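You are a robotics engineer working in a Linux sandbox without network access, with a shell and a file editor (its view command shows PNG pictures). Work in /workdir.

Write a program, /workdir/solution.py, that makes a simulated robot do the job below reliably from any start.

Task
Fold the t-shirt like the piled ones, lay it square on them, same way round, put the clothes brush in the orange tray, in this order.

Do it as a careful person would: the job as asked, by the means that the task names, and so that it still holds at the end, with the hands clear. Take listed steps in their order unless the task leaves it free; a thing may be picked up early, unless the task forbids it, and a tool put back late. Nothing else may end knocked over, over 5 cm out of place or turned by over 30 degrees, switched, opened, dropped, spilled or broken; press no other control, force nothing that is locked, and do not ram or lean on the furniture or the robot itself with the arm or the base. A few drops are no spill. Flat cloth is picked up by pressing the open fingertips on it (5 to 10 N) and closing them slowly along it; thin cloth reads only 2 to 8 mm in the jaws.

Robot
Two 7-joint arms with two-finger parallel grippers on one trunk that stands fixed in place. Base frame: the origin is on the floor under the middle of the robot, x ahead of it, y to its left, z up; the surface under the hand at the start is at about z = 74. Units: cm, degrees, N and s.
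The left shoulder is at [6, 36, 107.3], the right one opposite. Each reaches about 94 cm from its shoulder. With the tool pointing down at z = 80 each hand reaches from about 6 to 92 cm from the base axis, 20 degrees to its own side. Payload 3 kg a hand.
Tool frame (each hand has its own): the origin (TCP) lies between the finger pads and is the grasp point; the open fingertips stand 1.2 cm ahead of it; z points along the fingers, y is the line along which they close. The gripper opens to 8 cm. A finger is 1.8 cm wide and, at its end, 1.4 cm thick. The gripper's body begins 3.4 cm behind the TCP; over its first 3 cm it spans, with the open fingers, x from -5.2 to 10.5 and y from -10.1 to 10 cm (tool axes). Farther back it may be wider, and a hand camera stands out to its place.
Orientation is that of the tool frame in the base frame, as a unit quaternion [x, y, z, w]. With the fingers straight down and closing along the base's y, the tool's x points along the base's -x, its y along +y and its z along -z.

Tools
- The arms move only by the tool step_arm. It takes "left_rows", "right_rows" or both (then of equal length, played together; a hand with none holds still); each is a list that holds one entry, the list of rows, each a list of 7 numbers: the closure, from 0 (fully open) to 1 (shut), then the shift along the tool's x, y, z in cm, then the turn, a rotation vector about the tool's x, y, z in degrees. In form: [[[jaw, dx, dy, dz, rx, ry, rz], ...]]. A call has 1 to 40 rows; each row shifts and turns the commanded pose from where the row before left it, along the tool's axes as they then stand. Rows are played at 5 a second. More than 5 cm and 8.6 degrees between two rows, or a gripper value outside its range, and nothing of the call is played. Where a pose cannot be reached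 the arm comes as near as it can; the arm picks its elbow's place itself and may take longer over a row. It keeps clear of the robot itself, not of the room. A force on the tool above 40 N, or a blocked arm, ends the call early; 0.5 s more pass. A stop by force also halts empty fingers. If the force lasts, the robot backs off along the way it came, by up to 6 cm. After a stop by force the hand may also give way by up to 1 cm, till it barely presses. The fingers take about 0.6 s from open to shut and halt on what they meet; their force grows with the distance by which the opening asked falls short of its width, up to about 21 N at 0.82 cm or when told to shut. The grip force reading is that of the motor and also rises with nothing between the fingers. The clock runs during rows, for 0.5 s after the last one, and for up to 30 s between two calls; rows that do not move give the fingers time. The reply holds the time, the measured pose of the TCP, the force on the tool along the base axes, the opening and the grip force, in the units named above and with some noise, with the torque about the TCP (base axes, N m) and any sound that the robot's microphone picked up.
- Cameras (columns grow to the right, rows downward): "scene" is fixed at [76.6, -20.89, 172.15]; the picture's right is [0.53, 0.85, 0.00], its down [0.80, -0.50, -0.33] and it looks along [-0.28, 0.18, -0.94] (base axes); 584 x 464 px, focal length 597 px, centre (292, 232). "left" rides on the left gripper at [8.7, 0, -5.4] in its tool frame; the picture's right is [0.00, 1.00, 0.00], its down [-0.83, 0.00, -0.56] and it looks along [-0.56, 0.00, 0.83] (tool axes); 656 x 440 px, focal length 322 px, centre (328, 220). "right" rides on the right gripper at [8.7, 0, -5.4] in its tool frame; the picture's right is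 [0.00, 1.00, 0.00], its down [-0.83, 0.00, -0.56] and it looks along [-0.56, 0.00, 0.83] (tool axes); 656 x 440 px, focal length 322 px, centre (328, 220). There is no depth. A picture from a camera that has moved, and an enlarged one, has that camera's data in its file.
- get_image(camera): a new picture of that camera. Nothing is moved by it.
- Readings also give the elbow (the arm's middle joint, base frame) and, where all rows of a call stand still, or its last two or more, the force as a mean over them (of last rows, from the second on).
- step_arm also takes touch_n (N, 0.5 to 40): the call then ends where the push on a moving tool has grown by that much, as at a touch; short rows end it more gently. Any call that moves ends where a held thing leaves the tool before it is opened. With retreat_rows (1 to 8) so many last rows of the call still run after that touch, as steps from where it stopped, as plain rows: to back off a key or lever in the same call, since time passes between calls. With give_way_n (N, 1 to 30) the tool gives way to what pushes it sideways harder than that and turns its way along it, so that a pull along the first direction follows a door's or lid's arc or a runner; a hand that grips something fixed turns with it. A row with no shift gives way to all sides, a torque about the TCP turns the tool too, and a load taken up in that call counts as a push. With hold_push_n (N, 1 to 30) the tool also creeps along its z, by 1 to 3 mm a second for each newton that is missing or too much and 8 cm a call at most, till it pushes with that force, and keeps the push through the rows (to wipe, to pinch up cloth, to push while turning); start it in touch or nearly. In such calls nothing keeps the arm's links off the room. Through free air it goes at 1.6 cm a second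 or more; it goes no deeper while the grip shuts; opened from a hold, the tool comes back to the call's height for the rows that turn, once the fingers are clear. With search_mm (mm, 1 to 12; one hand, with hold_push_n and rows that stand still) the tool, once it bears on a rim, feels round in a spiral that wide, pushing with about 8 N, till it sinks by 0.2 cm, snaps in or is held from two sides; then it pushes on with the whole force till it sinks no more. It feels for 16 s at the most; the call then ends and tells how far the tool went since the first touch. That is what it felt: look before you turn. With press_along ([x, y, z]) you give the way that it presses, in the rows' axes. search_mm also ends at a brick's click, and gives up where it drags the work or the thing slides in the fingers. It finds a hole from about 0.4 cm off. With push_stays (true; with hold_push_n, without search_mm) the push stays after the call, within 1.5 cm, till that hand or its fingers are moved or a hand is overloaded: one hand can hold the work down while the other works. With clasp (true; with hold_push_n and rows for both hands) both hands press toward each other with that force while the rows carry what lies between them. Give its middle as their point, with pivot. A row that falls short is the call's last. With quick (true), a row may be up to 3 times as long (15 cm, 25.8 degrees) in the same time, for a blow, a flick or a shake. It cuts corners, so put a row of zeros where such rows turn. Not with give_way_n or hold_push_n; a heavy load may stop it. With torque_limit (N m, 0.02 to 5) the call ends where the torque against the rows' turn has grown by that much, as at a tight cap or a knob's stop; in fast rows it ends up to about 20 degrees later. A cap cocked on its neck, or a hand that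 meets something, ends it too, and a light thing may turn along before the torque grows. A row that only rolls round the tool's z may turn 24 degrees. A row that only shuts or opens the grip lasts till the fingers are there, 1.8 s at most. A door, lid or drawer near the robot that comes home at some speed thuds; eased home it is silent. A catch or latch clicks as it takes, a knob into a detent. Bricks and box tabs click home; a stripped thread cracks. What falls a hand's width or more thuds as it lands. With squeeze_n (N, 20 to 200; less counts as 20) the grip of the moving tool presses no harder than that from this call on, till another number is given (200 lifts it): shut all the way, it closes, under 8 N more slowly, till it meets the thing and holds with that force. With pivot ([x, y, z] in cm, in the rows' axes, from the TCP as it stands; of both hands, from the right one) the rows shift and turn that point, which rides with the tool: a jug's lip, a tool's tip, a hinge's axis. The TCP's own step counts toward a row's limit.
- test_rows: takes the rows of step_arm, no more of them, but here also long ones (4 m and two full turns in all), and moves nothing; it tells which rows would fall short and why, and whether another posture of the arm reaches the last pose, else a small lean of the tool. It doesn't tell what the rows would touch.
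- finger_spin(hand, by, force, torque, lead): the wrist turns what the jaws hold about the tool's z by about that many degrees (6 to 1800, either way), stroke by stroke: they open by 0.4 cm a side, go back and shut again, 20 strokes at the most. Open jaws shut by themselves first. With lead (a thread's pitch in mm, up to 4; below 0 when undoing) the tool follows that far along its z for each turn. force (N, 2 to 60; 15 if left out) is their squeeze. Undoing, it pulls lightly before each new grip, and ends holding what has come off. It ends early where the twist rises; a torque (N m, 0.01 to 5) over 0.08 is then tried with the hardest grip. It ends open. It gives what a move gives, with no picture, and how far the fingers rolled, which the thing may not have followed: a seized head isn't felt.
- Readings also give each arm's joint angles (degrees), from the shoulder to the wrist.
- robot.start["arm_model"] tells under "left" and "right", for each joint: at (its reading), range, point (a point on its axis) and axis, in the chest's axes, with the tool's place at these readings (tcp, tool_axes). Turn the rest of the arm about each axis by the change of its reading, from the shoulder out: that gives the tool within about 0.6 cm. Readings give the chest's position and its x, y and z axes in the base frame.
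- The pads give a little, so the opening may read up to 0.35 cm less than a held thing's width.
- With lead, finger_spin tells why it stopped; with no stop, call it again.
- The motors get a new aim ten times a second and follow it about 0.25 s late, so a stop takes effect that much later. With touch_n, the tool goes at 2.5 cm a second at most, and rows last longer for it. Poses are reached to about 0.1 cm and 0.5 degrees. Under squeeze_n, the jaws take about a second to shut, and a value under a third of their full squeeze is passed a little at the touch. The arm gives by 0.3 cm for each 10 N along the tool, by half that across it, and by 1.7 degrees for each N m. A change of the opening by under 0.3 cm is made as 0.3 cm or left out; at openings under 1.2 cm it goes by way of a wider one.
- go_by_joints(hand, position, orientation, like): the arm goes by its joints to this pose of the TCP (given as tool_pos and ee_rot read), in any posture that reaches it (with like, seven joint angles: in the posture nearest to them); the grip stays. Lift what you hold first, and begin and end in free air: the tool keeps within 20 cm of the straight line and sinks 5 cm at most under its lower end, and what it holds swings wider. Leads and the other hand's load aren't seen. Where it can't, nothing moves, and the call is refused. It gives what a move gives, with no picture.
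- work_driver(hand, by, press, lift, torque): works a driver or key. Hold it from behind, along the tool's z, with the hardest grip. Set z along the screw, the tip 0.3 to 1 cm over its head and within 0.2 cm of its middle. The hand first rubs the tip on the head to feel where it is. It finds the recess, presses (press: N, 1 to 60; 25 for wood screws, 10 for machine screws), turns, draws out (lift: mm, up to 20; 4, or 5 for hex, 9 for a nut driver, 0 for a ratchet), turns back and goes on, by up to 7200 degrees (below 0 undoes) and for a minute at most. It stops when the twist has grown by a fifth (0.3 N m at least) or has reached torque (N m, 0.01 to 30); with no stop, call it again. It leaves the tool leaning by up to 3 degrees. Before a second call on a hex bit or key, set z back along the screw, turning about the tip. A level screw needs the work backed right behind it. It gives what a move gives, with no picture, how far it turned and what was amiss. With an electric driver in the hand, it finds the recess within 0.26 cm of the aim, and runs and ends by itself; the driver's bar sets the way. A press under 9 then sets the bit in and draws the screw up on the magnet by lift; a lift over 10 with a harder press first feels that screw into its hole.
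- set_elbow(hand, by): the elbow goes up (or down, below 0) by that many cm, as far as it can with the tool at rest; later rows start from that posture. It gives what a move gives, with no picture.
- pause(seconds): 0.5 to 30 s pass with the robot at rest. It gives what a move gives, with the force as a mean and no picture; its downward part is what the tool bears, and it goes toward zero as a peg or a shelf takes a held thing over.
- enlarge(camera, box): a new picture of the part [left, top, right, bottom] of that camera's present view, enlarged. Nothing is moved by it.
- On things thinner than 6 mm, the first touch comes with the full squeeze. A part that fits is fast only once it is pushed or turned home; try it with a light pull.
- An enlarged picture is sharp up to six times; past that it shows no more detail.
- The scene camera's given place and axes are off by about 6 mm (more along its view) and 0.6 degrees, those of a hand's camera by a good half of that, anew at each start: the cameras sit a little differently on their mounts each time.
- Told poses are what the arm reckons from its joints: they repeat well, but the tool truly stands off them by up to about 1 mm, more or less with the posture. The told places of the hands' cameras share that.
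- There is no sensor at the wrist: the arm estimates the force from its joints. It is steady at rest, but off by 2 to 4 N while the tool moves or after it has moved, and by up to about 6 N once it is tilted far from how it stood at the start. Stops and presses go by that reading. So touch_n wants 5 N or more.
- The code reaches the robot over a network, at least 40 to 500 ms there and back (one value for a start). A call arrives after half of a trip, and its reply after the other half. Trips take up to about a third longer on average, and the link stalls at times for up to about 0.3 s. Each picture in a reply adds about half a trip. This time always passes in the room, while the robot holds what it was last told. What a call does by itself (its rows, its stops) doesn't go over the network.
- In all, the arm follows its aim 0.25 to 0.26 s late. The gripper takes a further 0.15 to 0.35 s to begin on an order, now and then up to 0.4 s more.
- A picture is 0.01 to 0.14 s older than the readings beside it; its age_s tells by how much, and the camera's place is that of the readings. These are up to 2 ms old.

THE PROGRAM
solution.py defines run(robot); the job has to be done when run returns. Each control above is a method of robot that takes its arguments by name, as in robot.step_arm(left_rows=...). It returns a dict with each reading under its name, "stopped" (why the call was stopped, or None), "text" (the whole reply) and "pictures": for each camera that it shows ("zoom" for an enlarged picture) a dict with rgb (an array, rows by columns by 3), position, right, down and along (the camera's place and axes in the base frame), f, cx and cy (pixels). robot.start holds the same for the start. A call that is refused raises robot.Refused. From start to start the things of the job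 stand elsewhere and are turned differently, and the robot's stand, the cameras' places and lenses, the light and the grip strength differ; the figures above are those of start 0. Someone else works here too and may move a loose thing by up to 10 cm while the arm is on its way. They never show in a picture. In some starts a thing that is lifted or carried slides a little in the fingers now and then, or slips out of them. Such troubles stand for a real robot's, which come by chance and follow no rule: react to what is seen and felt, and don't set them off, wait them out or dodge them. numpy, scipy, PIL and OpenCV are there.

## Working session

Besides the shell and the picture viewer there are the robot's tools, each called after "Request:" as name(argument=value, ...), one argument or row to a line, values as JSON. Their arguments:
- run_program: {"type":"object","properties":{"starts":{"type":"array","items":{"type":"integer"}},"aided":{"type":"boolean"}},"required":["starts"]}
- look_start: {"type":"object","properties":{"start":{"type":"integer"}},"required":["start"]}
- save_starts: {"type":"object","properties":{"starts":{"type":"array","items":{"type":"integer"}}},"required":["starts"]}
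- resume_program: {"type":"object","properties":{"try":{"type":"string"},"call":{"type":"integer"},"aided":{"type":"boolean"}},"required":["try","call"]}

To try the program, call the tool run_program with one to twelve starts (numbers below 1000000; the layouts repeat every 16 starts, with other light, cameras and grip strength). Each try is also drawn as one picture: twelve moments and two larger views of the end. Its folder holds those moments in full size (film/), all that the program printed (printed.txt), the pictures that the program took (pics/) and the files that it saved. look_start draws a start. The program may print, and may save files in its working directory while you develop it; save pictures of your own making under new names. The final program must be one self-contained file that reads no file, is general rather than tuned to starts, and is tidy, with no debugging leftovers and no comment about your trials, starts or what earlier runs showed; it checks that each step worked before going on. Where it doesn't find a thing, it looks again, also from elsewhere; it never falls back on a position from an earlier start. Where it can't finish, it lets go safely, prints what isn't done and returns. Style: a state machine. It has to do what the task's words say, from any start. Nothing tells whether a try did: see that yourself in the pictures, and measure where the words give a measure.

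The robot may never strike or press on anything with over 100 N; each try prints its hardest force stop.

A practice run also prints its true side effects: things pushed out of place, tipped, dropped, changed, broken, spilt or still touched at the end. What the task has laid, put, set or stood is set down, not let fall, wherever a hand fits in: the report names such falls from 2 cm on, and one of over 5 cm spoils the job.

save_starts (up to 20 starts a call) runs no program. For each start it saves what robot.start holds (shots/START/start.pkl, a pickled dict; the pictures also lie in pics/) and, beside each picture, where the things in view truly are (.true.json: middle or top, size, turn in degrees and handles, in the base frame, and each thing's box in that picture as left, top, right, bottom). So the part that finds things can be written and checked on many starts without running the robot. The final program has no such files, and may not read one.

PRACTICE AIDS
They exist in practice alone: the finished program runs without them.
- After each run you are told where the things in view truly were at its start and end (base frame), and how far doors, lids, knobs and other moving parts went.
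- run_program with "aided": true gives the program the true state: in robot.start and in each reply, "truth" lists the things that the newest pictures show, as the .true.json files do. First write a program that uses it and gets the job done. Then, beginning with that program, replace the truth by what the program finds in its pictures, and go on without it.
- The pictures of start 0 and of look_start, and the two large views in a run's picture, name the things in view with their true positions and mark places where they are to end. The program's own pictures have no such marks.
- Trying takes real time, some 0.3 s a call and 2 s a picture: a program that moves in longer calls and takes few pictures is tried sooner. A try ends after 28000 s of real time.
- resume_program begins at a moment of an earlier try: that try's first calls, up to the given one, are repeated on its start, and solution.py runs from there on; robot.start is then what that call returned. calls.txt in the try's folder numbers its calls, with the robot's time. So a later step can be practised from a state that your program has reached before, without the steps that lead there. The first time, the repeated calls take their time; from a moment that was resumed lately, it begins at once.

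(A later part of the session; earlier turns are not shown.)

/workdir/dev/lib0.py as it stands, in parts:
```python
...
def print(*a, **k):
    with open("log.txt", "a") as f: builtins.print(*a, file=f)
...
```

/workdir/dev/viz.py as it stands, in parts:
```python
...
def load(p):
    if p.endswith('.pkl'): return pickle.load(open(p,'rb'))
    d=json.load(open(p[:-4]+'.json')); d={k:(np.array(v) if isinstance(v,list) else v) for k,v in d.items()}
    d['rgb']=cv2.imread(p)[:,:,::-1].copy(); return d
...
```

```bash
cd /workdir; cat dev/tail.py dev/build.py; cat dev/v.py; cat dev/endview.py dev/cmp.py
```

```text
# ======== dev hooks
import pickle, time, builtins
T0 = time.time()
def log(*a):
    with open("log.txt", "a") as f: builtins.print(f"({time.time()-T0:.0f})", *a, file=f)
class Spy:
    def __init__(self, robot):
        self.r, self.start, self.Refused, self.n, self.state, self.calls = robot, robot.start, robot.Refused, 0, "", 0
    def __getattr__(self, name):
        def call(**kw):
            r = getattr(self.r, name)(**kw); self.calls += 1
            if name == "get_image":
                self.n += 1; d = dict(r["pictures"][kw["camera"]]); d["truth"] = r.get("truth")
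                pickle.dump(d, open(f"snap_{self.n:02d}_{self.state}_{kw['camera']}.pkl", "wb"))
            elif "left_tool_pos" in r:
                log(self.calls, name[:4], r["time_s"], *[f"{h[0]}:{[round(v,1) for v in r[h+'_tool_pos']]} F={r[h+'_force'][2]} w={r[h+'_grip_width']} j={[round(a) for a in r[h+'_joint angles']]}".replace(", ", ",") for h in HANDS])
                if r["stopped"]: log("   STOP", r["stopped"][:110])
                for l in r["text"].split("\n"):
                    if "out of reach" in l: log("   SHORT", l[:150])
            return r
        return call
def hook(name):
    f = getattr(Job, name)
    def g(self):
        spy = self.arms.robot; spy.state = name; log("==", name, "after call", spy.calls)
        if name in BEFORE: BEFORE[name](self)
        spy.state = name
        if name == STOP_AT: self.let_go(); self.undone = ["dev stop"]; return None
        return f(self)
    g.__name__ = name; setattr(Job, name, g)
def endshot(self, name, side=True):
    arms = self.arms; arms.robot.state = name
    arms.look("right", level(self.pile.at, PILE_TOP), yaw=self.pile.turn)
    if side:
        arms.robot.state = name + "side"
        arms.move(left=[(spot(self.pile, 0, 42, 100), tool(self.pile.turn - 90, 20)), (spot(self.pile, 0, 36, 90), tool(self.pile.turn - 90, 35))]); arms.picture("left"); arms.rest("left")
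BEFORE = {"pat_flat": lambda self: endshot(self, "laid", False), "check_fold": lambda self: endshot(self, "end"),
          "lay_on_pile": lambda self: log("half", self.half, "pile", self.pile, "home", self.pile_home)}
STOP_AT = None
for n in "survey clear_brush grip_shoulders start_over fold_in_half check_half_fold fetch_pile grip_side lay_on_pile pat_flat check_fold return_pile stow_brush check_brush".split(): hook(n)
def which(robot):
    p = robot.start["pictures"]["scene"]["position"]
    return min(CAMS, key=lambda k: np.linalg.norm(np.array(CAMS[k]) - p))
def variant(k): pass
def run(robot):
    variant(list(CAMS).index(which(robot)))
    Job(Spy(robot)).work()
import sys,pickle,os
starts=[int(x) for x in sys.argv[1].split(',')]
T={s:[round(float(v),2) for v in pickle.load(open(f'/workdir/shots/{s}/start.pkl','rb'))['pictures']['scene']['position']] for s in starts if os.path.exists(f'/workdir/shots/{s}/start.pkl')} or {0:[0,0,0]}
src=open('/workdir/dev/main.py').read()+open('/workdir/dev/tail.py').read()+f'CAMS = {T}\n'+''.join(open(f).read() for f in sys.argv[2:])
open('/workdir/solution.py','w').write(src); compile(src,'s','exec'); print('built',list(T))
CASES = [(44, -35, -2), (44, -35, 6), (47, -36, -2), (47, -36, -10), (50, -37, 4), (58, -35, -2), (61, -35, -2), (61, -35, -8), (64, -34, -8), (55, -35, 8), (44, -37, -10), (58, -37, 2)]
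V = {}
def variant(k): V["k"] = k
def run(robot):
    variant(list(CAMS).index(which(robot)))
    job = Job(Spy(robot)); arms = job.arms
    arms.rest(*HANDS)
    job.locate_pile([54, -76], 20); print("pile", job.pile.at.round(1), round(job.pile.turn, 1))
    arms.rest("right")
    x, y, t = CASES[V["k"]]; job.pile = Place(np.array([x, y, 0.]), t)
    X = (28, 35)[V["k"] % 2]
    job.half = HalfFold(np.array([X + 3.6, -2.5, 0]), np.array([X + 36, -2.5, 0]), 36)
    line = 0
    right, left = np.array([X + 7.6, -2.5, 80]), np.array([X + 33.6, -2.5, 80])
    right_turn, left_turn = tool(line - 52, 3, line + 38), tool(line - 245, 3, line + 205)
    arms.must_move(left=[(np.array([55, 25, 105]), tool(-90)), (np.array([64, 15, 100]), tool(-235)), (level(left, 88), left_turn), (left, left_turn)],
                   right=[(np.array([46, -32, 104]), tool(-20)), (np.array([45, -25, 100]), tool(-45)), (level(right, 88), right_turn), (right, right_turn)])
    job.holds_cloth = lambda: True
    try: Job.lay_on_pile(job)
    except Trouble as e: print(e)
    print(CASES[V["k"]], "short:", open("log.txt").read().count("SHORT"))
import sys
from viz import *
def endview(d,name='end',s=9):
    p=load(sorted(glob.glob(d+f'/snap_*_{name}_right.pkl'))[-1])
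    b=[t for t in p['truth'] if t['name'].startswith('folded')]
    C=np.array(b[0]['centre'] if b else [55,-33,0]); t=np.radians(b[0]['yaw']+90 if b else 0)
    xr=(C[0]-24,C[0]+24); yr=(C[1]-20,C[1]+20)
    im=ortho(p,81.5,xr,yr,s,grid=False)
    im=np.clip(im.astype(float)*(150/np.median(im[im.shape[0]//3:2*im.shape[0]//3,im.shape[1]//3:2*im.shape[1]//3,2])),0,255).astype(np.uint8)
    a=np.array([np.cos(t),np.sin(t)]); m=np.array([-a[1],a[0]])
    P=[C[:2]+i*18.6*a+j*14.3*m for i,j in ((1,1),(1,-1),(-1,-1),(-1,1))]
    cv2.polylines(im,[np.array([[(yr[1]-y)*s,(xr[1]-x)*s] for x,y in P],np.int32)],True,(0,255,0),1)
    sh=[t for t in p['truth'] if t['name'].startswith('purple')][0]
    cv2.putText(im,f"{d.split('/')[-1]} top {sh['top_z']} mid {sh['centre'][2]}",(4,14),0,.45,(255,0,0),1)
    f=sorted(glob.glob(d+f'/snap_*_{name}side_left.pkl'))
    if f:
        q=load(f[-1]); w=im.shape[1]; us=np.linspace(-24,24,w); zs=np.arange(89,73,-48/w)
        U,Z=np.meshgrid(us,zs); Pw=np.dstack([C[0]+13*m[0]-U*a[0],C[1]+13*m[1]-U*a[1],Z])
        uv=(proj(q,Pw)-.5).astype(np.float32); sd=cv2.remap(q['rgb'],uv[...,0],uv[...,1],cv2.INTER_CUBIC)
        sd=(255*(sd/255.)**0.7).astype(np.uint8)
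        im=np.vstack([im,sd])
    return im
if __name__=='__main__':
    name=sys.argv[3] if len(sys.argv)>3 else 'end'
    ds=[d for r in sys.argv[1].split(',') for d in sorted(glob.glob(f'/workdir/runs/{int(r):03d}_*'),key=lambda d:int(d.split('start')[-1]))]
    cols=int(sys.argv[2])
    save('a',tile([endview(d,n,min(13,1300/cols/40)) for d in ds for n in name.split(',') if glob.glob(d+f'/snap_*_{n}_right.pkl')],cols))
import sys,glob
from viz import *
# cmp.py RUN name[:cam] [z x0 x1 y0 y1 s] ...
run=int(sys.argv[1]); dirs=sorted(glob.glob(f'/workdir/runs/{run:03d}_*'),key=lambda d:int(d.split('start')[-1]))
ims=[];lab=[]
specs=sys.argv[3:]
for sp in specs:
    name,*o=sp.split(',')
    for d in dirs:
        fs=sorted(glob.glob(d+f'/snap_*_{name}.pkl'))
        if not fs: ims.append(np.zeros((10,10,3),np.uint8)); lab.append(''); continue
        p=load(fs[-1])
        if len(o)>1: o=[float(x) for x in o]; im=ortho(p,o[0],o[1:3],o[3:5],o[5])
        else:
            w=int(o[0]) if o else 500; im=cv2.resize(p['rgb'],(w,int(p['rgb'].shape[0]*w/p['rgb'].shape[1])),interpolation=cv2.INTER_AREA)
        ims.append(im); lab.append(d.split('start')[-1]+' '+name)
save('a',tile(ims,int(sys.argv[2]),None,lab))
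```

```bash
cd /workdir; sed -n 290,545p dev/main.py
```

```text
class Arms:
    """Both arms, driven through way points given as (position, orientation) in the base frame."""

    def __init__(self, robot):
        self.robot, self.now = robot, robot.start
        self.closure = dict.fromkeys(HANDS, 0.0)

    def at(self, hand):
        return np.array(self.now[hand + "_tool_pos"], float)

    def turn(self, hand):
        return Rotation.from_quat(self.now[hand + "_ee_rot"])

    def width(self, hand):
        return self.now[hand + "_grip_width"]

    def rows(self, ways, step):
        """Rows through the way points for each hand, and the way point that each row leads to."""
        last = {hand: (self.at(hand), self.turn(hand)) for hand in ways}
        rows, leads_to = {hand: [] for hand in ways}, []
        for index, goals in enumerate(zip(*ways.values())):
            legs = {hand: (goal[0] - last[hand][0], (last[hand][1].inv() * goal[1]).as_rotvec(degrees=True))
                    for hand, goal in zip(ways, goals)}
            count = max(math.ceil(max(np.linalg.norm(shift) / step, np.linalg.norm(spin) / 8.4, 1))
                        for shift, spin in legs.values())
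            for hand, (shift, spin) in legs.items():
                for k in range(count):
                    axes = last[hand][1] * Rotation.from_rotvec(spin * k / count, degrees=True)
                    rows[hand].append([self.closure[hand], *(axes.inv().apply(shift) / count).tolist(),
                                       *(spin / count).tolist()])
            last = dict(zip(ways, goals))
            leads_to += [index] * count
        return rows, leads_to

    def move(self, step=4.9, touch=None, **ways):
        """Go through the way points at `step` cm a row. Tells whether the last one was reached unhindered."""
        options = {"touch_n": touch} if touch else {}
        for _ in range(12):
            rows, leads_to = self.rows(ways, step)
            self.now = self.robot.step_arm(**{hand + "_rows": [r[:40]] for hand, r in rows.items()}, **options)
            if self.now["stopped"]:
                return False
            short = re.search(r"out of reach[^\n]*?row (\d+)", self.now["text"])
            played = int(short.group(1)) if short else 40
            if played >= len(leads_to):
                break
            going_on = leads_to[played] if not short else min(leads_to[played - 1] + 1, leads_to[-1])
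            ways = {hand: way[going_on:] for hand, way in ways.items()}
        return all(np.linalg.norm(self.at(hand) - way[-1][0]) < 1.5 for hand, way in ways.items())

    def must_move(self, step=4.9, **ways):
        if not self.move(step, **ways):
            raise Trouble(self.now["stopped"] or "a pose was out of reach")

    def shift(self, step=4.9, **offsets):
        """Move by a list of offsets from the present position, without turning."""
        return self.move(step, **{hand: [(self.at(hand) + offset, self.turn(hand)) for offset in way]
                                  for hand, way in offsets.items()})

    def set_opening(self, **openings):
        """The opening that the fingers take with the next move."""
        self.closure.update({hand: 1 - opening / 8 for hand, opening in openings.items()})

    def grip(self, **openings):
        self.set_opening(**openings)
        self.now = self.robot.step_arm(**{hand + "_rows": [[[self.closure[hand]] + [0] * 6]] for hand in openings})

    def pinch(self, **drifts):
        """Press the open fingertips on the cloth and shut them slowly, each hand drifting by a vector."""
        rows = {}
        for hand, drift in drifts.items():
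            dx, dy, _ = (self.turn(hand).inv().apply(drift) / 6).tolist()
            closing = np.linspace(self.closure[hand], 1, 7).tolist()
            rows[hand + "_rows"] = [[[closing[0]] + [0] * 6] + [[c, dx, dy, 0, 0, 0, 0] for c in closing[1:]]
                                    + [[1] + [0] * 6]]
            self.closure[hand] = 1.0
        self.now = self.robot.step_arm(**rows, hold_push_n=7)

    def rise(self, *hands, z=TABLE + 24):
        low = {hand: [[0, 0, z - self.at(hand)[2]]] for hand in hands if self.at(hand)[2] < z - 1}
        if low:
            self.shift(**low)

    def rest(self, *hands):
        """Bring empty hands up and out of the way, open and in the arms' plain posture."""
        self.rise(*hands)
        for hand in hands:
            try:
                self.now = self.robot.go_by_joints(hand=hand, position=REST[hand].tolist(),
                                                   orientation=[0, 1, 0, 0], like=REST_POSTURE)
            except self.robot.Refused:
                self.move(**{hand: [(REST[hand], tool(0))]})

    def picture(self, hand):
        return View(self.robot.get_image(camera=hand)["pictures"][hand])

    def look(self, hand, target, height=52, yaw=0):
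        self.rise(hand)
        self.set_opening(**{hand: 8})
        self.move(**{hand: [viewpoint(hand, target, height, yaw)]})
        return self.picture(hand)

    def search(self, hand, what, find, target, yaw=0):
        """Look for a thing at the target, then from other places around it."""
        for offset in ((0, 0, 0), (-9, 0, 3), (6, -12, 3), (6, 12, 3), (14, 0, 0)):
            found = find(self.look(hand, target + offset, yaw=yaw))
            if found is not None:
                return found
        raise Trouble(f"the {what} was not found")


# ---------------------------------------------------------------- the job

class Job:
    """The state machine. Each state does one step, checks it and returns the state to go on with."""

    def __init__(self, robot):
        self.arms = Arms(robot)
        self.visits = Counter()
        self.undone = ["fold the t-shirt", "lay it square on the pile", "put the brush in the tray"]
        self.collar = self.tray = self.brush = self.landing = self.half = self.pile = self.pile_home = None
        self.hem_landing = HEM_LANDING

    def work(self):
        state = self.survey
        while state is not None:
            self.visits[state.__name__] += 1
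            try:
                if self.visits[state.__name__] > (14 if "brush" in state.__name__ else 6):
                    raise Trouble("too many attempts")
                state = state()
            except (Trouble, self.arms.robot.Refused) as trouble:
                print(f"Trouble in {state.__name__}: {trouble}")
                state = self.way_out(state)
        print("Not done: " + "; ".join(self.undone) if self.undone else "The job is done.")

    def way_out(self, failed):
        """Let go safely, and go on with whatever can still be put in order."""
        self.let_go()
        if failed in (self.stow_brush, self.check_brush):
            return None
        if failed != self.return_pile and self.pile_home is not None:
            return self.return_pile
        return self.stow_brush

    def let_go(self):
        """Set down whatever is held, open the fingers and take the hands clear."""
        arms = self.arms
        holding = [hand for hand in HANDS if arms.closure[hand] == 1]
        if holding:
            floor = PILE_TOP + 2.5 if any(self.over_pile(arms.at(hand)) for hand in holding) else TABLE + 2.4
            drop = [0, 0, min(floor - min(arms.at(hand)[2] for hand in holding), 0)]
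            arms.move(3, touch=8, **{hand: [(arms.at(hand) + drop, arms.turn(hand))] for hand in holding})
            arms.grip(**dict.fromkeys(holding, 6))
        arms.rest(*HANDS)

    def over_pile(self, point):
        return self.pile is not None and apart(point, self.pile.at) < 26

    # -- looking round, and making room

    def survey(self):
        arms = self.arms
        arms.rest(*HANDS)
        self.collar = self.locate_collar(np.array([35.0, -30.0, TABLE]))
        edge = find_table_edge(arms.picture("right"), self.collar)
        self.tray = arms.search("left", "tray", find_tray, np.array([56.0, 20.0, TABLE]))
        self.landing = Place(np.array([max(edge - 0.3, 28), min(self.tray.at[1] - 0.5, 10.5), 0]), 0.0)
        return self.clear_brush

    def locate_collar(self, around):
        return self.arms.search("right", "t-shirt's collar", lambda view: find_collar(view, around, 22), around)

    def locate_brush(self, around):
        self.brush = self.arms.search("left", "brush", find_brush, level(around, TABLE))

    def clear_brush(self):
        """The shirt is folded where the brush lies, so the brush waits beside the tray."""
        parking = Place(level([max(self.tray.at[0] + 4, self.landing.at[0] + 43), self.tray.at[1] + 18], 0), 90.0)
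        self.locate_brush([48, 20] if self.brush is None else (self.brush.at + [48, 20, 0]) / 2)
        if apart(self.brush.at, parking.at) < 4:
            self.arms.rest("left")
            return self.grip_shoulders
        self.carry_brush(parking, TABLE, via=level([min(self.brush.at[0], self.tray.at[0] - 14), parking.at[1]], 0))
        return self.clear_brush

    # -- the brush

    def carry_brush(self, goal, floor, via=None):
        """Set the brush down at the goal. From too near for the left arm, the right one brings it part way."""
        arms, hand = self.arms, "left"
        if arm_span("left", level(self.brush.at, TABLE + 2.2), tool(0)) < SPAN_MIN:
            hand, floor, via = "right", TABLE, None
            goal = Place(self.brush.at + 14 * unit(bearing_of(self.tray.at - self.brush.at) / 2 - 15), self.brush.turn)
            arms.rest("left")
            arms.move(left=[(REST["left"] + [0, 26, 4], tool(0))])
        if self.pick_brush(hand):
            self.set_down_brush(hand, goal, floor, via)
        arms.grip(**{hand: 5.8})
        arms.rise(hand)
        if hand == "right":
            arms.rest("right")

    def pick_brush(self, hand):
        arms = self.arms
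        arms.set_opening(**{hand: 6.8})
        for _ in range(4):
            middle = bearing_of(self.brush.at - SHOULDER[hand]) + (-15 if hand == "left" else 0)
            turn = tool(middle + wrap(self.brush.turn - middle, 180))
            arms.must_move(**{hand: [within_reach(hand, level(self.brush.at, z), turn) for z in (98, TABLE + 12)]})
            seen = find_brush(arms.picture(hand))
            if seen is None:
                return False
            still = apart(seen.at, self.brush.at) < 1.5 and abs(wrap(seen.turn - self.brush.turn, 180)) < 6
            self.brush = seen
            if still:
                break
        if hand == "left" and arm_span(hand, level(self.brush.at, TABLE + 2.2), turn) < SPAN_MIN - 1:
            return False
        arms.move(**{hand: [within_reach(hand, level(self.brush.at, TABLE + 6), turn)]})
        if not arms.move(2, touch=9, **{hand: [within_reach(hand, level(self.brush.at, TABLE + 2.2), turn)]}):
            return False
        arms.grip(**{hand: 0})
        return self.holds_brush(hand)

    def holds_brush(self, hand):
        return abs(self.arms.width(hand) - BRUSH_SIZE[1]) < 0.6

    def set_down_brush(self, hand, goal, floor, via):
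        """Carry the brush low, see how it sits in the fingers, and lower it until it stands."""
        arms, lift = self.arms, 4.9
        grip_height = arms.at(hand)[2] - TABLE
        z = TABLE + grip_height + lift
        yaw = bearing_of(arms.turn(hand).apply([-1, 0, 0]))
        turn = tool(yaw + wrap(goal.turn - yaw, 180))
        way = [(level(arms.at(hand), z), arms.turn(hand))]
        if via is not None:
            way.append(within_reach(hand, level(via, z), turn))
        way.append(within_reach(hand, level(goal.at, z), turn))
        if arms.move(3.5, **{hand: way}) and self.holds_brush(hand):
            held = find_brush(arms.picture(hand), TABLE + lift)
            slid = 0 if held is None else np.clip((held.at - goal.at) @ unit(goal.turn), -4, 4)
            if abs(slid) > 1:
                arms.shift(**{hand: [-slid * unit(goal.turn)]})
        if self.holds_brush(hand):
            down = level(arms.at(hand), floor + grip_height - 0.15), arms.turn(hand)
            arms.move(1, touch=7, **{hand: [down]})

    def stow_brush(self):
        arms = self.arms
        around = np.array([58.0, 25.0, TABLE]) if self.tray is None else level(self.tray.at + [-6, 6, 0], TABLE)
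        self.tray = arms.search("left", "tray", find_tray, around)
        self.locate_brush(around)
        self.carry_brush(self.tray, TABLE + 0.4)
        return self.check_brush
```

```bash
cd /workdir; cat dev/x.py; echo ------; cat dev/viz.py; echo -----; cat dev/ptest.py; cat dev/e32.py | head -80
```

```text
def side_cam(arms, P, bearing, dist=16, z=80.5):
    # left camera placed at `dist` from P along `bearing`, looking at P
    yaw = bearing + 180
    cam = level(P + dist * unit(bearing), z + 4)
    tilt = math.degrees(math.atan2(dist, cam[2] - 75)) - 23
    turn = tool(yaw, tilt)
    return cam - turn.apply(CAMERA_MOUNT), turn
def hem(arms, hand="left"):
    r = arms.robot.get_image(camera=hand)
    t = [t for t in r.get("truth") or [] if t["name"] == "purple t-shirt"]
    return t[0]["own_corners"][:2] if t else None
------
import pickle, glob, sys, json, numpy as np, cv2
def load(p):
    if p.endswith('.pkl'): return pickle.load(open(p,'rb'))
    d=json.load(open(p[:-4]+'.json')); d={k:(np.array(v) if isinstance(v,list) else v) for k,v in d.items()}
    d['rgb']=cv2.imread(p)[:,:,::-1].copy(); return d
def proj(pic,P):
    d=np.asarray(P,float)-pic['position']
    z=d@pic['along']; z=np.where(z>1e-3,z,1e-3)
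    return np.stack([pic['cx']+pic['f']*(d@pic['right'])/z, pic['cy']+pic['f']*(d@pic['down'])/z],-1)
def ortho(pic,z,xr,yr,s=6,grid=True):
    # picture up = +x, picture left = +y
    xs=np.arange(xr[1],xr[0],-1/s); ys=np.arange(yr[1],yr[0],-1/s)
    X,Y=np.meshgrid(xs,ys,indexing='ij')
    uv=(proj(pic,np.stack([X,Y,np.full_like(X,z)],-1))-0.5).astype(np.float32)
    im=cv2.remap(pic['rgb'],uv[...,0],uv[...,1],cv2.INTER_CUBIC)
    if grid:
        o=im.copy()
        for x in range(int(np.ceil(xr[0]/10))*10,int(xr[1])+1,10):
            r=int(round((xr[1]-x)*s)); cv2.line(o,(0,r),(im.shape[1],r),(0,255,255),1)
        for y in range(int(np.ceil(yr[0]/10))*10,int(yr[1])+1,10):
            c=int(round((yr[1]-y)*s)); cv2.line(o,(c,0),(c,im.shape[0]),(0,255,255),1)
        im=cv2.addWeighted(im,.75,o,.25,0)
        for x in range(int(np.ceil(xr[0]/10))*10,int(xr[1])+1,10): cv2.putText(im,str(x),(0,int((xr[1]-x)*s)+4),0,.38,(255,0,0),1)
        for y in range(int(np.ceil(yr[0]/10))*10,int(yr[1])+1,10): cv2.putText(im,str(y),(int((yr[1]-y)*s)-10,10),0,.38,(255,0,0),1)
    return im
def save(n,im): cv2.imwrite('/workdir/tmp/'+n+'.png',np.ascontiguousarray(im[:,:,::-1]))
def tile(ims,cols,w=None,labels=None):
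    if w: ims=[cv2.resize(i,(w,int(i.shape[0]*w/i.shape[1])),interpolation=cv2.INTER_AREA) for i in ims]
    H=max(i.shape[0] for i in ims); W=max(i.shape[1] for i in ims)
    rows=(len(ims)+cols-1)//cols
    out=np.zeros((rows*H,cols*W,3),np.uint8)
    for k,i in enumerate(ims):
        r,c=divmod(k,cols); out[r*H:r*H+i.shape[0],c*W:c*W+i.shape[1]]=i
        if labels: cv2.putText(out,str(labels[k]),(c*W+18,r*H+28),0,.55,(255,255,0),2)
    return out
-----
from viz import *
import main as M
def fp(view, around, z):
    x, y = np.meshgrid(around[0]+np.arange(-13, 13, 0.2), around[1]+np.arange(-15, 15, 0.2))
    green = view.footprint(view.light[...,1], x, y, [z]); cloth=view.footprint(view.cloth,x,y,[z])
    inside = cv2.morphologyEx((cloth>0.6).astype(np.uint8), cv2.MORPH_CLOSE, np.ones((15,15)))>0
    base=np.median(green[cloth>0.6])
    w=np.clip(green-base-0.2,0,0.3)*(cloth<0.8)*cv2.erode(inside.astype(np.uint8),np.ones((7,7)))
    P=np.c_[x.ravel(),y.ravel()]; c=np.average(P,0,w.ravel()); C=np.cov(P.T,aweights=w.ravel())
    ev,V=np.linalg.eigh(C)
    return c,M.wrap(M.bearing_of(V[:,0]),180),w.sum()*0.04,np.sqrt(ev)
fs=sorted(glob.glob('/workdir/runs/044*/snap_*half_left.pkl'))[::2]+sorted(glob.glob('/workdir/runs/042*/snap_*half_fold_left.pkl'))+sorted(glob.glob('/workdir/runs/035*/snap_*half_left.pkl'))
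for f in fs:
    p=load(f); t=[t for t in p['truth'] if t['name']=='purple t-shirt'][0]; v=M.View(p)
    n=np.array(t['neck'])
    c,a,area,sd=fp(v,[n[0]+19,10],74.9)
    d=n[:2]-c
    col=M.find_collar(v,n-[2.6,0,0],4,half_width=14,least=0)
    print(f[14:26],c.round(1),round(a,1),round(area,1),sd.round(1),'neck rel',round(d@M.unit(a)[:2],1),round(d@M.unit(a+90)[:2],1),'raw',d.round(1),'collar',(col.at[:2]-c).round(1),round(col.turn))
def run(robot):
    g = Rig(robot)
    g.go(step=5, turn=8.5, left=[([52, 18, 118], ori(0, -15))], right=[([44, -30, 116], ori(0, -25))])
    b = thing(g.snap("left", "things"), "clothes brush"); g.snap("right", "shirt")
    if b:
        B = np.array(b[0]["centre"]); q = ori(wrap(b[0]["yaw"], 180))
        g.go(step=5, turn=8.5, left=[(up(B, 100), q), (up(B, 87), q)], right=[([48, -76, 118], ori(0, -20))])
        g.snap("left", "hover"); g.snap("right", "pile")
```

```bash
cd /workdir; ls runs | tail -50 | tr '\n' ' '; python3 - <<'E'
import pickle,glob
for s in (0,7,12):
    for f in sorted(glob.glob(f'/workdir/runs/042_start{s}/snap_*pile_right.pkl')):
        p=pickle.load(open(f,'rb'))
        print(f[14:],[(t['centre'],t['yaw']) for t in p['truth'] or [] if t['name'].startswith('folded')])
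p=pickle.load(open(sorted(glob.glob('/workdir/runs/042_start7/snap_*pile_right.pkl'))[0],'rb'))
for t in p['truth']: print({k:v for k,v in t.items() if k!='own_corners'})
E
grep -A22 "== fetch_pile" runs/042_start7/log.txt | cut -c1-12,90-200 | head -60
```

```text
037_start89 037_start9 038_start185 039_start185 040_start16 040_start17 040_start18 040_start19 040_start20 040_start21 040_start22 040_start23 041_start0 041_start11 041_start13 041_start5 042_start0 042_start1 042_start11 042_start12 042_start13 042_start5 042_start7 042_start9 043_start5 044_start0 044_start1 044_start12 044_start14 044_start2 044_start3 044_start4 044_start5 044_start6 044_start7 044_start8 044_start9 045_start5 046_start1 046_start10 046_start11 046_start13 046_start14 046_start15 046_start2 046_start3 046_start4 046_start6 046_start8 046_start9 042_start0/snap_12_fetch_pile_right.pkl []
042_start0/snap_13_fetch_pile_right.pkl []
042_start0/snap_19_return_pile_right.pkl []
042_start0/snap_20_return_pile_right.pkl []
042_start0/snap_21_return_pile_right.pkl []
042_start0/snap_22_return_pile_right.pkl []
042_start0/snap_23_return_pile_right.pkl []
042_start0/snap_24_return_pile_right.pkl []
042_start12/snap_12_fetch_pile_right.pkl []
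042_start12/snap_13_fetch_pile_right.pkl []
042_start12/snap_14_fetch_pile_right.pkl []
042_start12/snap_15_fetch_pile_right.pkl []
042_start12/snap_21_return_pile_right.pkl []
042_start12/snap_22_return_pile_right.pkl []Traceback (most recent call last):
  File "<stdin>", line 6, in <module>
IndexError: list index out of range
```

```bash
cd /workdir; python3 - <<'E'
import pickle,glob,json
for s in (0,7):
    d=json.load(open(glob.glob(f'/workdir/shots/{s}/pics/*scene*.true.json')[0]))
    for t in (d if isinstance(d,list) else d.get('things',d)): print(s,{k:v for k,v in t.items() if k!='own_corners'} if isinstance(t,dict) else t)
for f in sorted(glob.glob(f'/workdir/runs/042_start0/snap_*right.pkl')):
    p=pickle.load(open(f,'rb')); print(f[14:],[t['name'] for t in p['truth'] or []])
E
grep -A14 "== fetch_pile" runs/042_start0/log.txt | sed 's/l:\[.*\] r:/r:/' | head -24; ls runs/042_start0; tail -5 runs/042_start7/log.txt | cut -c1-200
```

```text
0 {'name': 'purple t-shirt', 'centre': [63.6, -33.6, 75.1], 'corners': [[93.6, -29.3, 74.2], [56.5, -1.4, 74.3], [40.4, -47.4, 74.2], [65.5, -66.9, 74.1]], 'top_z': 79.7, 'lies_open': 0.53, 'neck': [42.0, -39.3, 74.2], 'box': [0, 263, 322, 464]}
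0 {'name': 'clothes brush', 'centre': [58.6, 3.2, 75.8], 'size': [11.0, 3.8, 3.6], 'yaw': 172.0, 'tilt': 0, 'foot_top_z': [74.0, 77.6], 'box': [330, 231, 377, 296]}
0 {'name': 'crew tray', 'top': [77.0, 10.0, 74.4], 'size': [17.2, 10.2], 'yaw': -90.0}
0 {'name': 'orange tray', 'centre': [77.0, 10.0, 75.7], 'size': [18.0, 11.0, 3.5], 'yaw': -90.0, 'tilt': 0, 'foot_top_z': [74.0, 77.5], 'box': [388, 280, 517, 395]}
7 {'name': 'purple t-shirt', 'centre': [61.8, -24.4, 75.1], 'corners': [[91.7, -20.1, 74.2], [54.7, 7.8, 74.3], [38.7, -38.2, 74.2], [63.8, -57.7, 74.1]], 'top_z': 79.8, 'lies_open': 0.53, 'neck': [40.2, -30.2, 74.2], 'box': [246, 207, 470, 461]}
7 {'name': 'clothes brush', 'centre': [60.7, 17.6, 75.8], 'size': [11.0, 3.8, 3.6], 'yaw': -176.0, 'tilt': 0, 'foot_top_z': [74.0, 77.6], 'box': [245, 137, 294, 173]}
7 {'name': 'crew tray', 'top': [77.0, 20.0, 74.4], 'size': [17.2, 10.2], 'yaw': -90.0}
7 {'name': 'orange tray', 'centre': [77.0, 20.0, 75.7], 'size': [18.0, 11.0, 3.5], 'yaw': -90.0, 'tilt': 0, 'foot_top_z': [74.0, 77.5], 'box': [293, 72, 368, 162]}
042_start0/snap_01_survey_right.pkl ['purple t-shirt', 'clothes brush', 'crew tray']
042_start0/snap_02_survey_right.pkl ['purple t-shirt', 'clothes brush', 'crew tray']
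042_start0/snap_08_grip_shoulders_right.pkl ['purple t-shirt', 'clothes brush', 'crew tray']
042_start0/snap_10_grip_shoulders_right.pkl ['purple t-shirt', 'clothes brush', 'crew tray', 'folded purple t-shirt', 'folded purple t-shirt', 'folded purple t-shirt', 'orange tray']
042_start0/snap_12_fetch_pile_right.pkl ['purple t-shirt', 'clothes brush', 'crew tray']
042_start0/snap_13_fetch_pile_right.pkl ['purple t-shirt', 'clothes brush', 'crew tray']
042_start0/snap_15_laid_right.pkl ['purple t-shirt', 'clothes brush', 'crew tray']
042_start0/snap_16_end_right.pkl ['purple t-shirt', 'clothes brush', 'crew tray']
042_start0/snap_18_check_fold_right.pkl ['purple t-shirt', 'clothes brush', 'crew tray']
042_start0/snap_19_return_pile_right.pkl ['purple t-shirt', 'clothes brush', 'crew tray']
042_start0/snap_20_return_pile_right.pkl ['purple t-shirt', 'clothes brush', 'crew tray']
042_start0/snap_21_return_pile_right.pkl ['purple t-shirt', 'clothes brush', 'crew tray']
042_start0/snap_22_return_pile_right.pkl ['purple t-shirt', 'clothes brush', 'crew tray']
042_start0/snap_23_return_pile_right.pkl ['purple t-shirt', 'clothes brush', 'crew tray']
042_start0/snap_24_return_pile_right.pkl ['purple t-shirt', 'clothes brush', 'crew tray']
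(326) == fetch_pile after call 38
(328) 39 step 72.8 r:[50.0,-72.8,125.0] F=0.7 w=7.99 j=[-24,11,-19,77,3,102,-2]
(332) 41 step 78.0 r:[50.5,-103.4,83.0] F=1.0 w=7.99 j=[-55,63,-2,56,-3,54,-152]
(336) 42 step 81.5 r:[50.6,-103.3,75.9] F=4.4 w=7.99 j=[-55,73,-1,49,-3,51,-152]
(343) 43 step 88.8 r:[54.0,-51.4,75.5] F=2.4 w=7.99 j=[-35,32,15,130,16,25,-125]
(345) 44 step 90.2 r:[53.9,-55.5,89.5] F=1.5 w=7.99 j=[-40,13,15,130,15,44,-125]
(345) == fetch_pile after call 44
(346) 45 step 91.2 r:[53.9,-55.5,98.0] F=1.4 w=7.99 j=[-40,4,14,127,15,56,-123]
(348) 46 step 94.2 r:[58.4,-35.8,123.9] F=2.8 w=7.99 j=[-24,9,27,80,-3,111,3]
(349) == grip_side after call 47
(350) 48 step 95.6 r:[58.4,-35.8,123.9] F=3.2 w=7.99 j=[-24,9,27,80,-3,111,3]
(360) 50 step 104.0 r:[42.9,-4.1,76.3] F=2.3 w=7.99 j=[24,28,12,139,-30,10,118]
(379) 51 step 106.2 r:[43.9,-3.5,76.0] F=4.3 w=0.82 j=[24,29,12,137,-30,10,118]
(379) == lay_on_pile after call 51
(379) half HalfFold(seam_end=array([39.67252486, -3.48103737,  0.        ]), fold_end=array([68.93967772, -3.26526393,  0.        ]), length=np.float64(32.84294824014841)) pile Place(at=array([ 57.50185308, -34.83538106,   0.        ]), turn=np.float64(-0.9898144291667942)) home Place(at=array([ 56.27906364, -85.38699895,   0.        ]), turn=np.float64(8.252259730746768))
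(428) 52 step 111.2 r:[57.1,-8.8,132.8] F=-0.5 w=0.78 j=[23,8,4,70,3,100,-5]
(439) 53 paus 112.3 r:[57.1,-8.8,132.8] F=-0.6 w=0.78 j=[23,8,4,70,3,100,-5]
(541) 54 step 118.1 r:[67.4,-47.6,106.5] F=1.3 w=0.78 j=[-4,15,-4,99,-10,69,-125]
(580) 55 step 121.7 r:[68.1,-23.2,83.4] F=1.9 w=0.78 j=[24,45,-4,89,-34,72,-81]
(602) 56 step 123.7 r:[68.0,-23.3,83.4] F=-0.4 w=2.35 j=[24,45,-4,89,-33,72,-82]
(616) 57 step 126.2 r:[76.2,-20.3,89.5] F=-1.1 w=2.35 j=[24,58,-4,57,-31,88,-91]
calls.txt
film
film.png
log.txt
pics
printed.txt
snap_01_survey_right.pkl
snap_02_survey_right.pkl
snap_03_survey_left.pkl
snap_04_clear_brush_left.pkl
snap_05_clear_brush_left.pkl
snap_06_clear_brush_left.pkl
snap_07_clear_brush_left.pkl
snap_08_grip_shoulders_right.pkl
snap_09_grip_shoulders_left.pkl
snap_10_grip_shoulders_right.pkl
snap_11_check_half_fold_left.pkl
snap_12_fetch_pile_right.pkl
snap_13_fetch_pile_right.pkl
snap_14_grip_side_left.pkl
snap_15_laid_right.pkl
snap_16_end_right.pkl
snap_17_endside_left.pkl
snap_18_check_fold_right.pkl
snap_19_return_pile_right.pkl
snap_20_return_pile_right.pkl
snap_21_return_pile_right.pkl
snap_22_return_pile_right.pkl
snap_23_return_pile_right.pkl
snap_24_return_pile_right.pkl
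snap_25_stow_brush_left.pkl
snap_26_stow_brush_left.pkl
snap_27_stow_brush_left.pkl
snap_28_check_brush_left.pkl
snap_29_stow_brush_left.pkl
snap_30_stow_brush_left.pkl
snap_31_stow_brush_left.pkl
snap_32_stow_brush_left.pkl
snap_33_check_brush_left.pkl
solution.py
(363) 76 step 107.9 l:[77.3,20.4,76.5] F=-0.9 w=5.85 j=[3,57,13,77,-14,47,-71] r:[46.0,-40.0,106.0] F=1.1 w=8.0 j=[-6,-25,0,146,0,59,-6]
(364) 77 step 109.4 l:[77.2,20.4,98.0] F=-0.4 w=5.85 j=[1,38,16,77,-11,66,-72] r:[46.0,-40.0,106.0] F=1.3 w=8.0 j=[-6,-25,0,146,0,59,-6]
(364) == check_brush after call 77
(367) 78 step 112.2 l:[74.4,20.6,103.7] F=-2.1 w=8.0 j=[10,34,3,74,0,78,13] r:[46.0,-40.0,106.0] F=1.1 w=8.0 j=[-6,-25,0,146,0,59,-6]
(370) 80 go_b 115.2 l:[46.0,36.0,106.0] F=0.1 w=8.0 j=[0,-25,0,146,0,59,0] r:[46.0,-40.0,106.0] F=-0.1 w=8.0 j=[-6,-25,0,146,0,59,-6]
```

```bash
cd /workdir; python3 - <<'E'
import pickle
s=pickle.load(open('shots/0/start.pkl','rb'))
for h in ('left','right'):
    m=s['arm_model'][h]
    print(h,[ (j['range']) for j in m['joints']] if 'joints' in m else m)
p=pickle.load(open('runs/042_start0/snap_10_grip_shoulders_right.pkl','rb'))
for t in p['truth']:
    if 'folded' in t['name']: print(t)
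E
for s in 0 1 5 9 11 12 13; do grep -o "pile Place.*" runs/042_start$s/log.txt | sed 's/np.float64//g; s/array//g; s/Place//g; s/  */ /g'; done
```

```text
left {'at': [29.38, -5.75, 4.56, 128.87, 0.52, 56.89, 33.55], 'range': [[-164.0, 164.0], [-99.0, 99.0], [-164.0, 164.0], [6.0, 174.0], [-164.0, 164.0], [-33.0, 179.0], [-209.0, 119.0]], 'point': [[6.0, 36.0, 0.0], [6.0, 36.0, 0.0], [3.24, 37.55, 31.44], [10.05, 32.97, 32.26], [40.54, 12.6, 18.18], [40.54, 12.6, 18.18], [47.86, 7.73, 7.47]], 'axis': [[0.0, 0.0, -1.0], [0.4906, 0.8714, 0.0], [0.0872, -0.0491, -0.995], [0.558, 0.8298, 0.008], [-0.6972, 0.4636, 0.5468], [0.5539, 0.8326, 0.0003], [0.0003, -0.0005, 1.0]], 'slides': [False, False, False, False, False, False, False], 'tcp': [47.86, 7.74, -2.53], 'tool_axes': [[-1.0, 0.0014, 0.0003], [0.0014, 1.0, 0.0005], [-0.0003, 0.0005, -1.0]]}
right {'at': [-8.92, -6.56, 0.71, 138.89, 0.1, 47.67, -8.26], 'range': [[-164.0, 164.0], [-99.0, 99.0], [-164.0, 164.0], [6.0, 174.0], [-164.0, 164.0], [-33.0, 179.0], [-209.0, 119.0]], 'point': [[6.0, -36.0, 0.0], [6.0, -36.0, 0.0], [2.43, -35.44, 31.39], [10.55, -36.61, 32.34], [44.14, -41.49, 12.58], [44.14, -41.49, 12.58], [52.85, -42.75, 1.88]], 'axis': [[0.0, 0.0, 1.0], [0.155, 0.9879, 0.0], [-0.1128, 0.0177, 0.9935], [0.1428, 0.9897, -0.0014], [0.7316, -0.1065, -0.6734], [0.1441, 0.9896, -0.0001], [0.0, -0.0001, -1.0]], 'slides': [False, False, False, False, False, False, False], 'tcp': [52.85, -42.76, -8.12], 'tool_axes': [[-1.0, 0.0005, 0.0], [0.0005, 1.0, -0.0001], [0.0, -0.0001, -1.0]]}
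{'name': 'folded purple t-shirt', 'centre': [56.3, -85.7, 78.9], 'size': [28.6, 37.2, 2.0], 'yaw': -82.0, 'tilt': 0, 'foot_top_z': [77.9, 79.9]}
{'name': 'folded purple t-shirt', 'centre': [56.3, -85.2, 76.9], 'size': [28.6, 37.2, 2.0], 'yaw': -81.0, 'tilt': 0, 'foot_top_z': [76.0, 77.9]}
{'name': 'folded purple t-shirt', 'centre': [55.8, -85.8, 75.0], 'size': [28.6, 37.2, 2.0], 'yaw': -83.0, 'tilt': 0, 'foot_top_z': [74.0, 76.0]}
pile (at=([ 57.50185308, -34.83538106, 0. ]), turn=(-0.9898144291667942)) home (at=([ 56.27906364, -85.38699895, 0. ]), turn=(8.252259730746768))
pile (at=([ 54.92631185, -35.24274955, 0. ]), turn=(-0.5132246521589077)) home (at=([ 48.96126638, -72.23995822, 0. ]), turn=(12.112058649069445))
pile (at=([ 55.50587268, -35.2986882 , 0. ]), turn=(-0.8993231075657125)) home (at=([ 45.64601709, -70.15748496, 0. ]), turn=(-3.9104900574613533))
pile (at=([ 55.78976323, -37.14322813, 0. ]), turn=(-0.5920481964771342)) home (at=([ 47.0582056 , -87.03579401, 0. ]), turn=(0.6809888206631416))
```

```bash
cd /workdir; awk '/^CAMS/{f=1} f' runs/045_start5/solution.py | cut -c1-220; cat runs/045_start5/printed.txt; echo -----; awk '/^CAMS/{f=1} f' runs/044_start5/solution.py | cut -c1-260
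```

```text
CAMS = {5: [40.39, -15.8, 209.05]}
def side_cam(arms, P, bearing, dist=16, z=80.5):
    # left camera placed at `dist` from P along `bearing`, looking at P
    yaw = bearing + 180
    cam = level(P + dist * unit(bearing), z + 4)
    tilt = math.degrees(math.atan2(dist, cam[2] - 75)) - 23
    turn = tool(yaw, tilt)
    return cam - turn.apply(CAMERA_MOUNT), turn
def hem(arms, hand="left"):
    r = arms.robot.get_image(camera=hand)
    t = [t for t in r.get("truth") or [] if t["name"] == "purple t-shirt"]
    return t[0]["own_corners"][:2] if t else None
def run(robot):
    arms = Arms(Spy(robot)); arms.closure = {"left": 0.25, "right": 0.0}
    P, q = arms.at("right"), arms.turn("right"); L, ql = arms.at("left"), arms.turn("left")
    q = tool(-52, 3, 38); ql = tool(-244, 3, 206)
    arms.move(2, right=[(level(P - 0.7 * unit(38), 77), q)], left=[(level(L, 77), ql)])
    arms.move(0.5, right=[(level(arms.at("right"), 75.25), q)], left=[(level(L, 75.2), ql)])
    r = arms.now; print("pressed", r["stopped"], [(r[h + "_tool_pos"], r[h + "_force"]) for h in HANDS])
    rows = {}
    for hand, drift in (("left", 0.1 * unit(206)), ("right", 1.7 * unit(38))):
        d = (arms.turn(hand).inv().apply(drift) / 8).tolist()
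        rows[hand + "_rows"] = [[[c, *d, 0, 0, 0] for c in np.linspace(arms.closure[hand], 1, 9)[1:].tolist()] + [[1] + [0] * 6]]
    t = r["time_s"]; arms.now = r = robot.step_arm(**rows); arms.closure = dict.fromkeys(HANDS, 1.0)
    print("closed", r["time_s"] - t, r["stopped"], [(r[h + "_tool_pos"], r[h + "_force"], arms.width(h)) for h in HANDS]); hem(arms, "right")
    arms.shift(3, right=[[3, 0, 7]], left=[[3, 0, 7]]); print(arms.width("left"), arms.width("right"), hem(arms)); hem(arms, "right"); hem(arms, "scene")
    arms.shift(3, right=[[5, 0, 10]], left=[[5, 0, 10]]); print(arms.width("left"), arms.width("right"), hem(arms)); hem(arms, "right"); hem(arms, "scene")
pressed None [([60.86, -1.43, 75.61], [-1.9, 1.3, 8.7]), ([34.77, -3.09, 75.61], [-1.0, -1.1, 6.6])]
closed 3.3000000000000114 None [([60.76, -1.56, 75.62], [-2.7, -0.2, 8.8], 0.68), ([36.35, -2.09, 75.55], [4.3, 1.3, 6.5], 1.4)]
0.65 0.72 [[36.5, -4.7, 77.0], [35.7, 29.9, 74.2]]
0.65 0.72 [[41.5, -4.8, 86.8], [38.3, 20.1, 74.2]]
-----
CAMS = {0: [76.6, -20.89, 172.15], 1: [22.36, -20.58, 166.61], 2: [54.71, 8.97, 173.66], 3: [48.36, -16.32, 172.88], 4: [30.27, -12.35, 171.29], 5: [40.39, -15.8, 209.05], 6: [70.1, -2.39, 171.28], 7: [52.19, -10.25, 173.15], 8: [20.02, -12.91, 170.54], 9: [69
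V = {}
def variant(k):
    V["k"] = k
    V["D"] = (12, 14, 16)[k % 3]
    V["lean"], V["push"] = ((5, 8), (8, 9), (2, 9), (5, 12))[k // 3]
def fold_in_half(self):
    arms = self.arms
    x0, y0, _ = (arms.at("left") + arms.at("right")) / 2
    x, y, _ = self.landing.at
    depth = SHOULDER_GRIP[0]
    hanging = TABLE + SHIRT_LENGTH - depth + 0.5
    upright = TABLE + FOLDED_LENGTH - depth + 3.7
    hem, fold = x + 5.5, x + FOLDED_LENGTH + 0.3
    lift = [(x0 + 1, y0, 90), (max(x0 + 3, 44), y0 + 0.27 * (y - y0), 115), (46, y0 + 0.62 * (y - y0), hanging + 2),
            (hem + 3, y, hanging + 5), (hem - 8, y, hanging + 5)]
    lay = [(hem - 6, y, hanging + 1), (hem + 3, y, hanging - 4), (hem + V["D"], y, hanging - 7.5), (fold + 2, y, upright), (fold, y, upright - 3),
           (fold - 9, y, upright - 10), (x + depth + 2, y, TABLE + 7), (x + depth - 2, y, TABLE + 3)]
    ok = self.carry_shoulders(lift, 4)
    arms.robot.pause(seconds=0.6)
    hang = hem_of(arms)
    ok = self.carry_shoulders(lay, 3) and ok
    arms.grip(left=4, right=4)
    arms.rest(*HANDS)
    arms.robot.state = "half"
    self.locate_half_fold()
    print(V, "X", round(x, 1), "ok", ok, "hang", hang, "hem", hem_of(arms), "L", round(self.half.length, 1), "seam", self.half.seam_end[:2].round(1))
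    view = arms.picture("left")
    poses, drifts = {}, {}
    for hand, side in zip(HANDS, (1, -1)):
        inward = -side * 37
        P = level([self.half.seam_end[0] + 4, y + side * 13.3], TABLE + 0.4)
        edge = max(view.cloth_ends(P + a * unit(inward + 90), inward + 180, 9) for a in (-0.9, 0, 0.9))
        P = level(P - (edge + 0.8 - 4) * unit(inward), TABLE + 2.0)
        poses[hand] = within_reach(hand, P, tool(side * 53, V["lean"], inward)); drifts[hand] = 1.5 * unit(inward)
    arms.set_opening(left=8, right=8)
    arms.move(**{h: [(level(p + [0, s * 6, 0], 96), q), (level(p, 84), q), (p, q)] for s, (h, (p, q)) in zip((1, -1), poses.items())})
    rows = {}
    for hand in HANDS:
        d = arms.turn(hand).inv().apply(drifts[hand]) / 6; d[2] = 0
        r = [[0] * 7] * 4
        for i in range(1, 7): r += [[i / 6, *d.tolist(), 0, 0, 0]] + [[i / 6] + [0] * 6] * (2 if i in (2, 4) else 0)
        rows[hand + "_rows"] = [r + [[1] + [0] * 6]]
    t0 = arms.now["time_s"]
    arms.now = arms.robot.step_arm(**rows, hold_push_n=V["push"]); arms.closure = dict.fromkeys(HANDS, 1.0)
    w = [(arms.width(h), arms.at(h).round(2).tolist(), arms.now[h + "_force"][2]) for h in HANDS]
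    arms.robot.state = "pinch"; arms.picture("right")
    arms.shift(3, left=[[8, 0, 18]], right=[[8, 0, 18]])
    arms.robot.state = "lift"
    print(round(arms.now["time_s"] - t0, 1), w, [arms.width(h) for h in HANDS], "hem z", [c[2] for c in hem_of(arms, "scene")]); arms.picture("right")
    self.undone = []
Job.fold_in_half = fold_in_half
def hem_of(arms, cam="scene"):
    r = arms.robot.r.get_image(camera=cam)
    t = [t for t in r.get("truth") or [] if t["name"] == "purple t-shirt"]
    return t[0]["own_corners"][:2] if t else None
```

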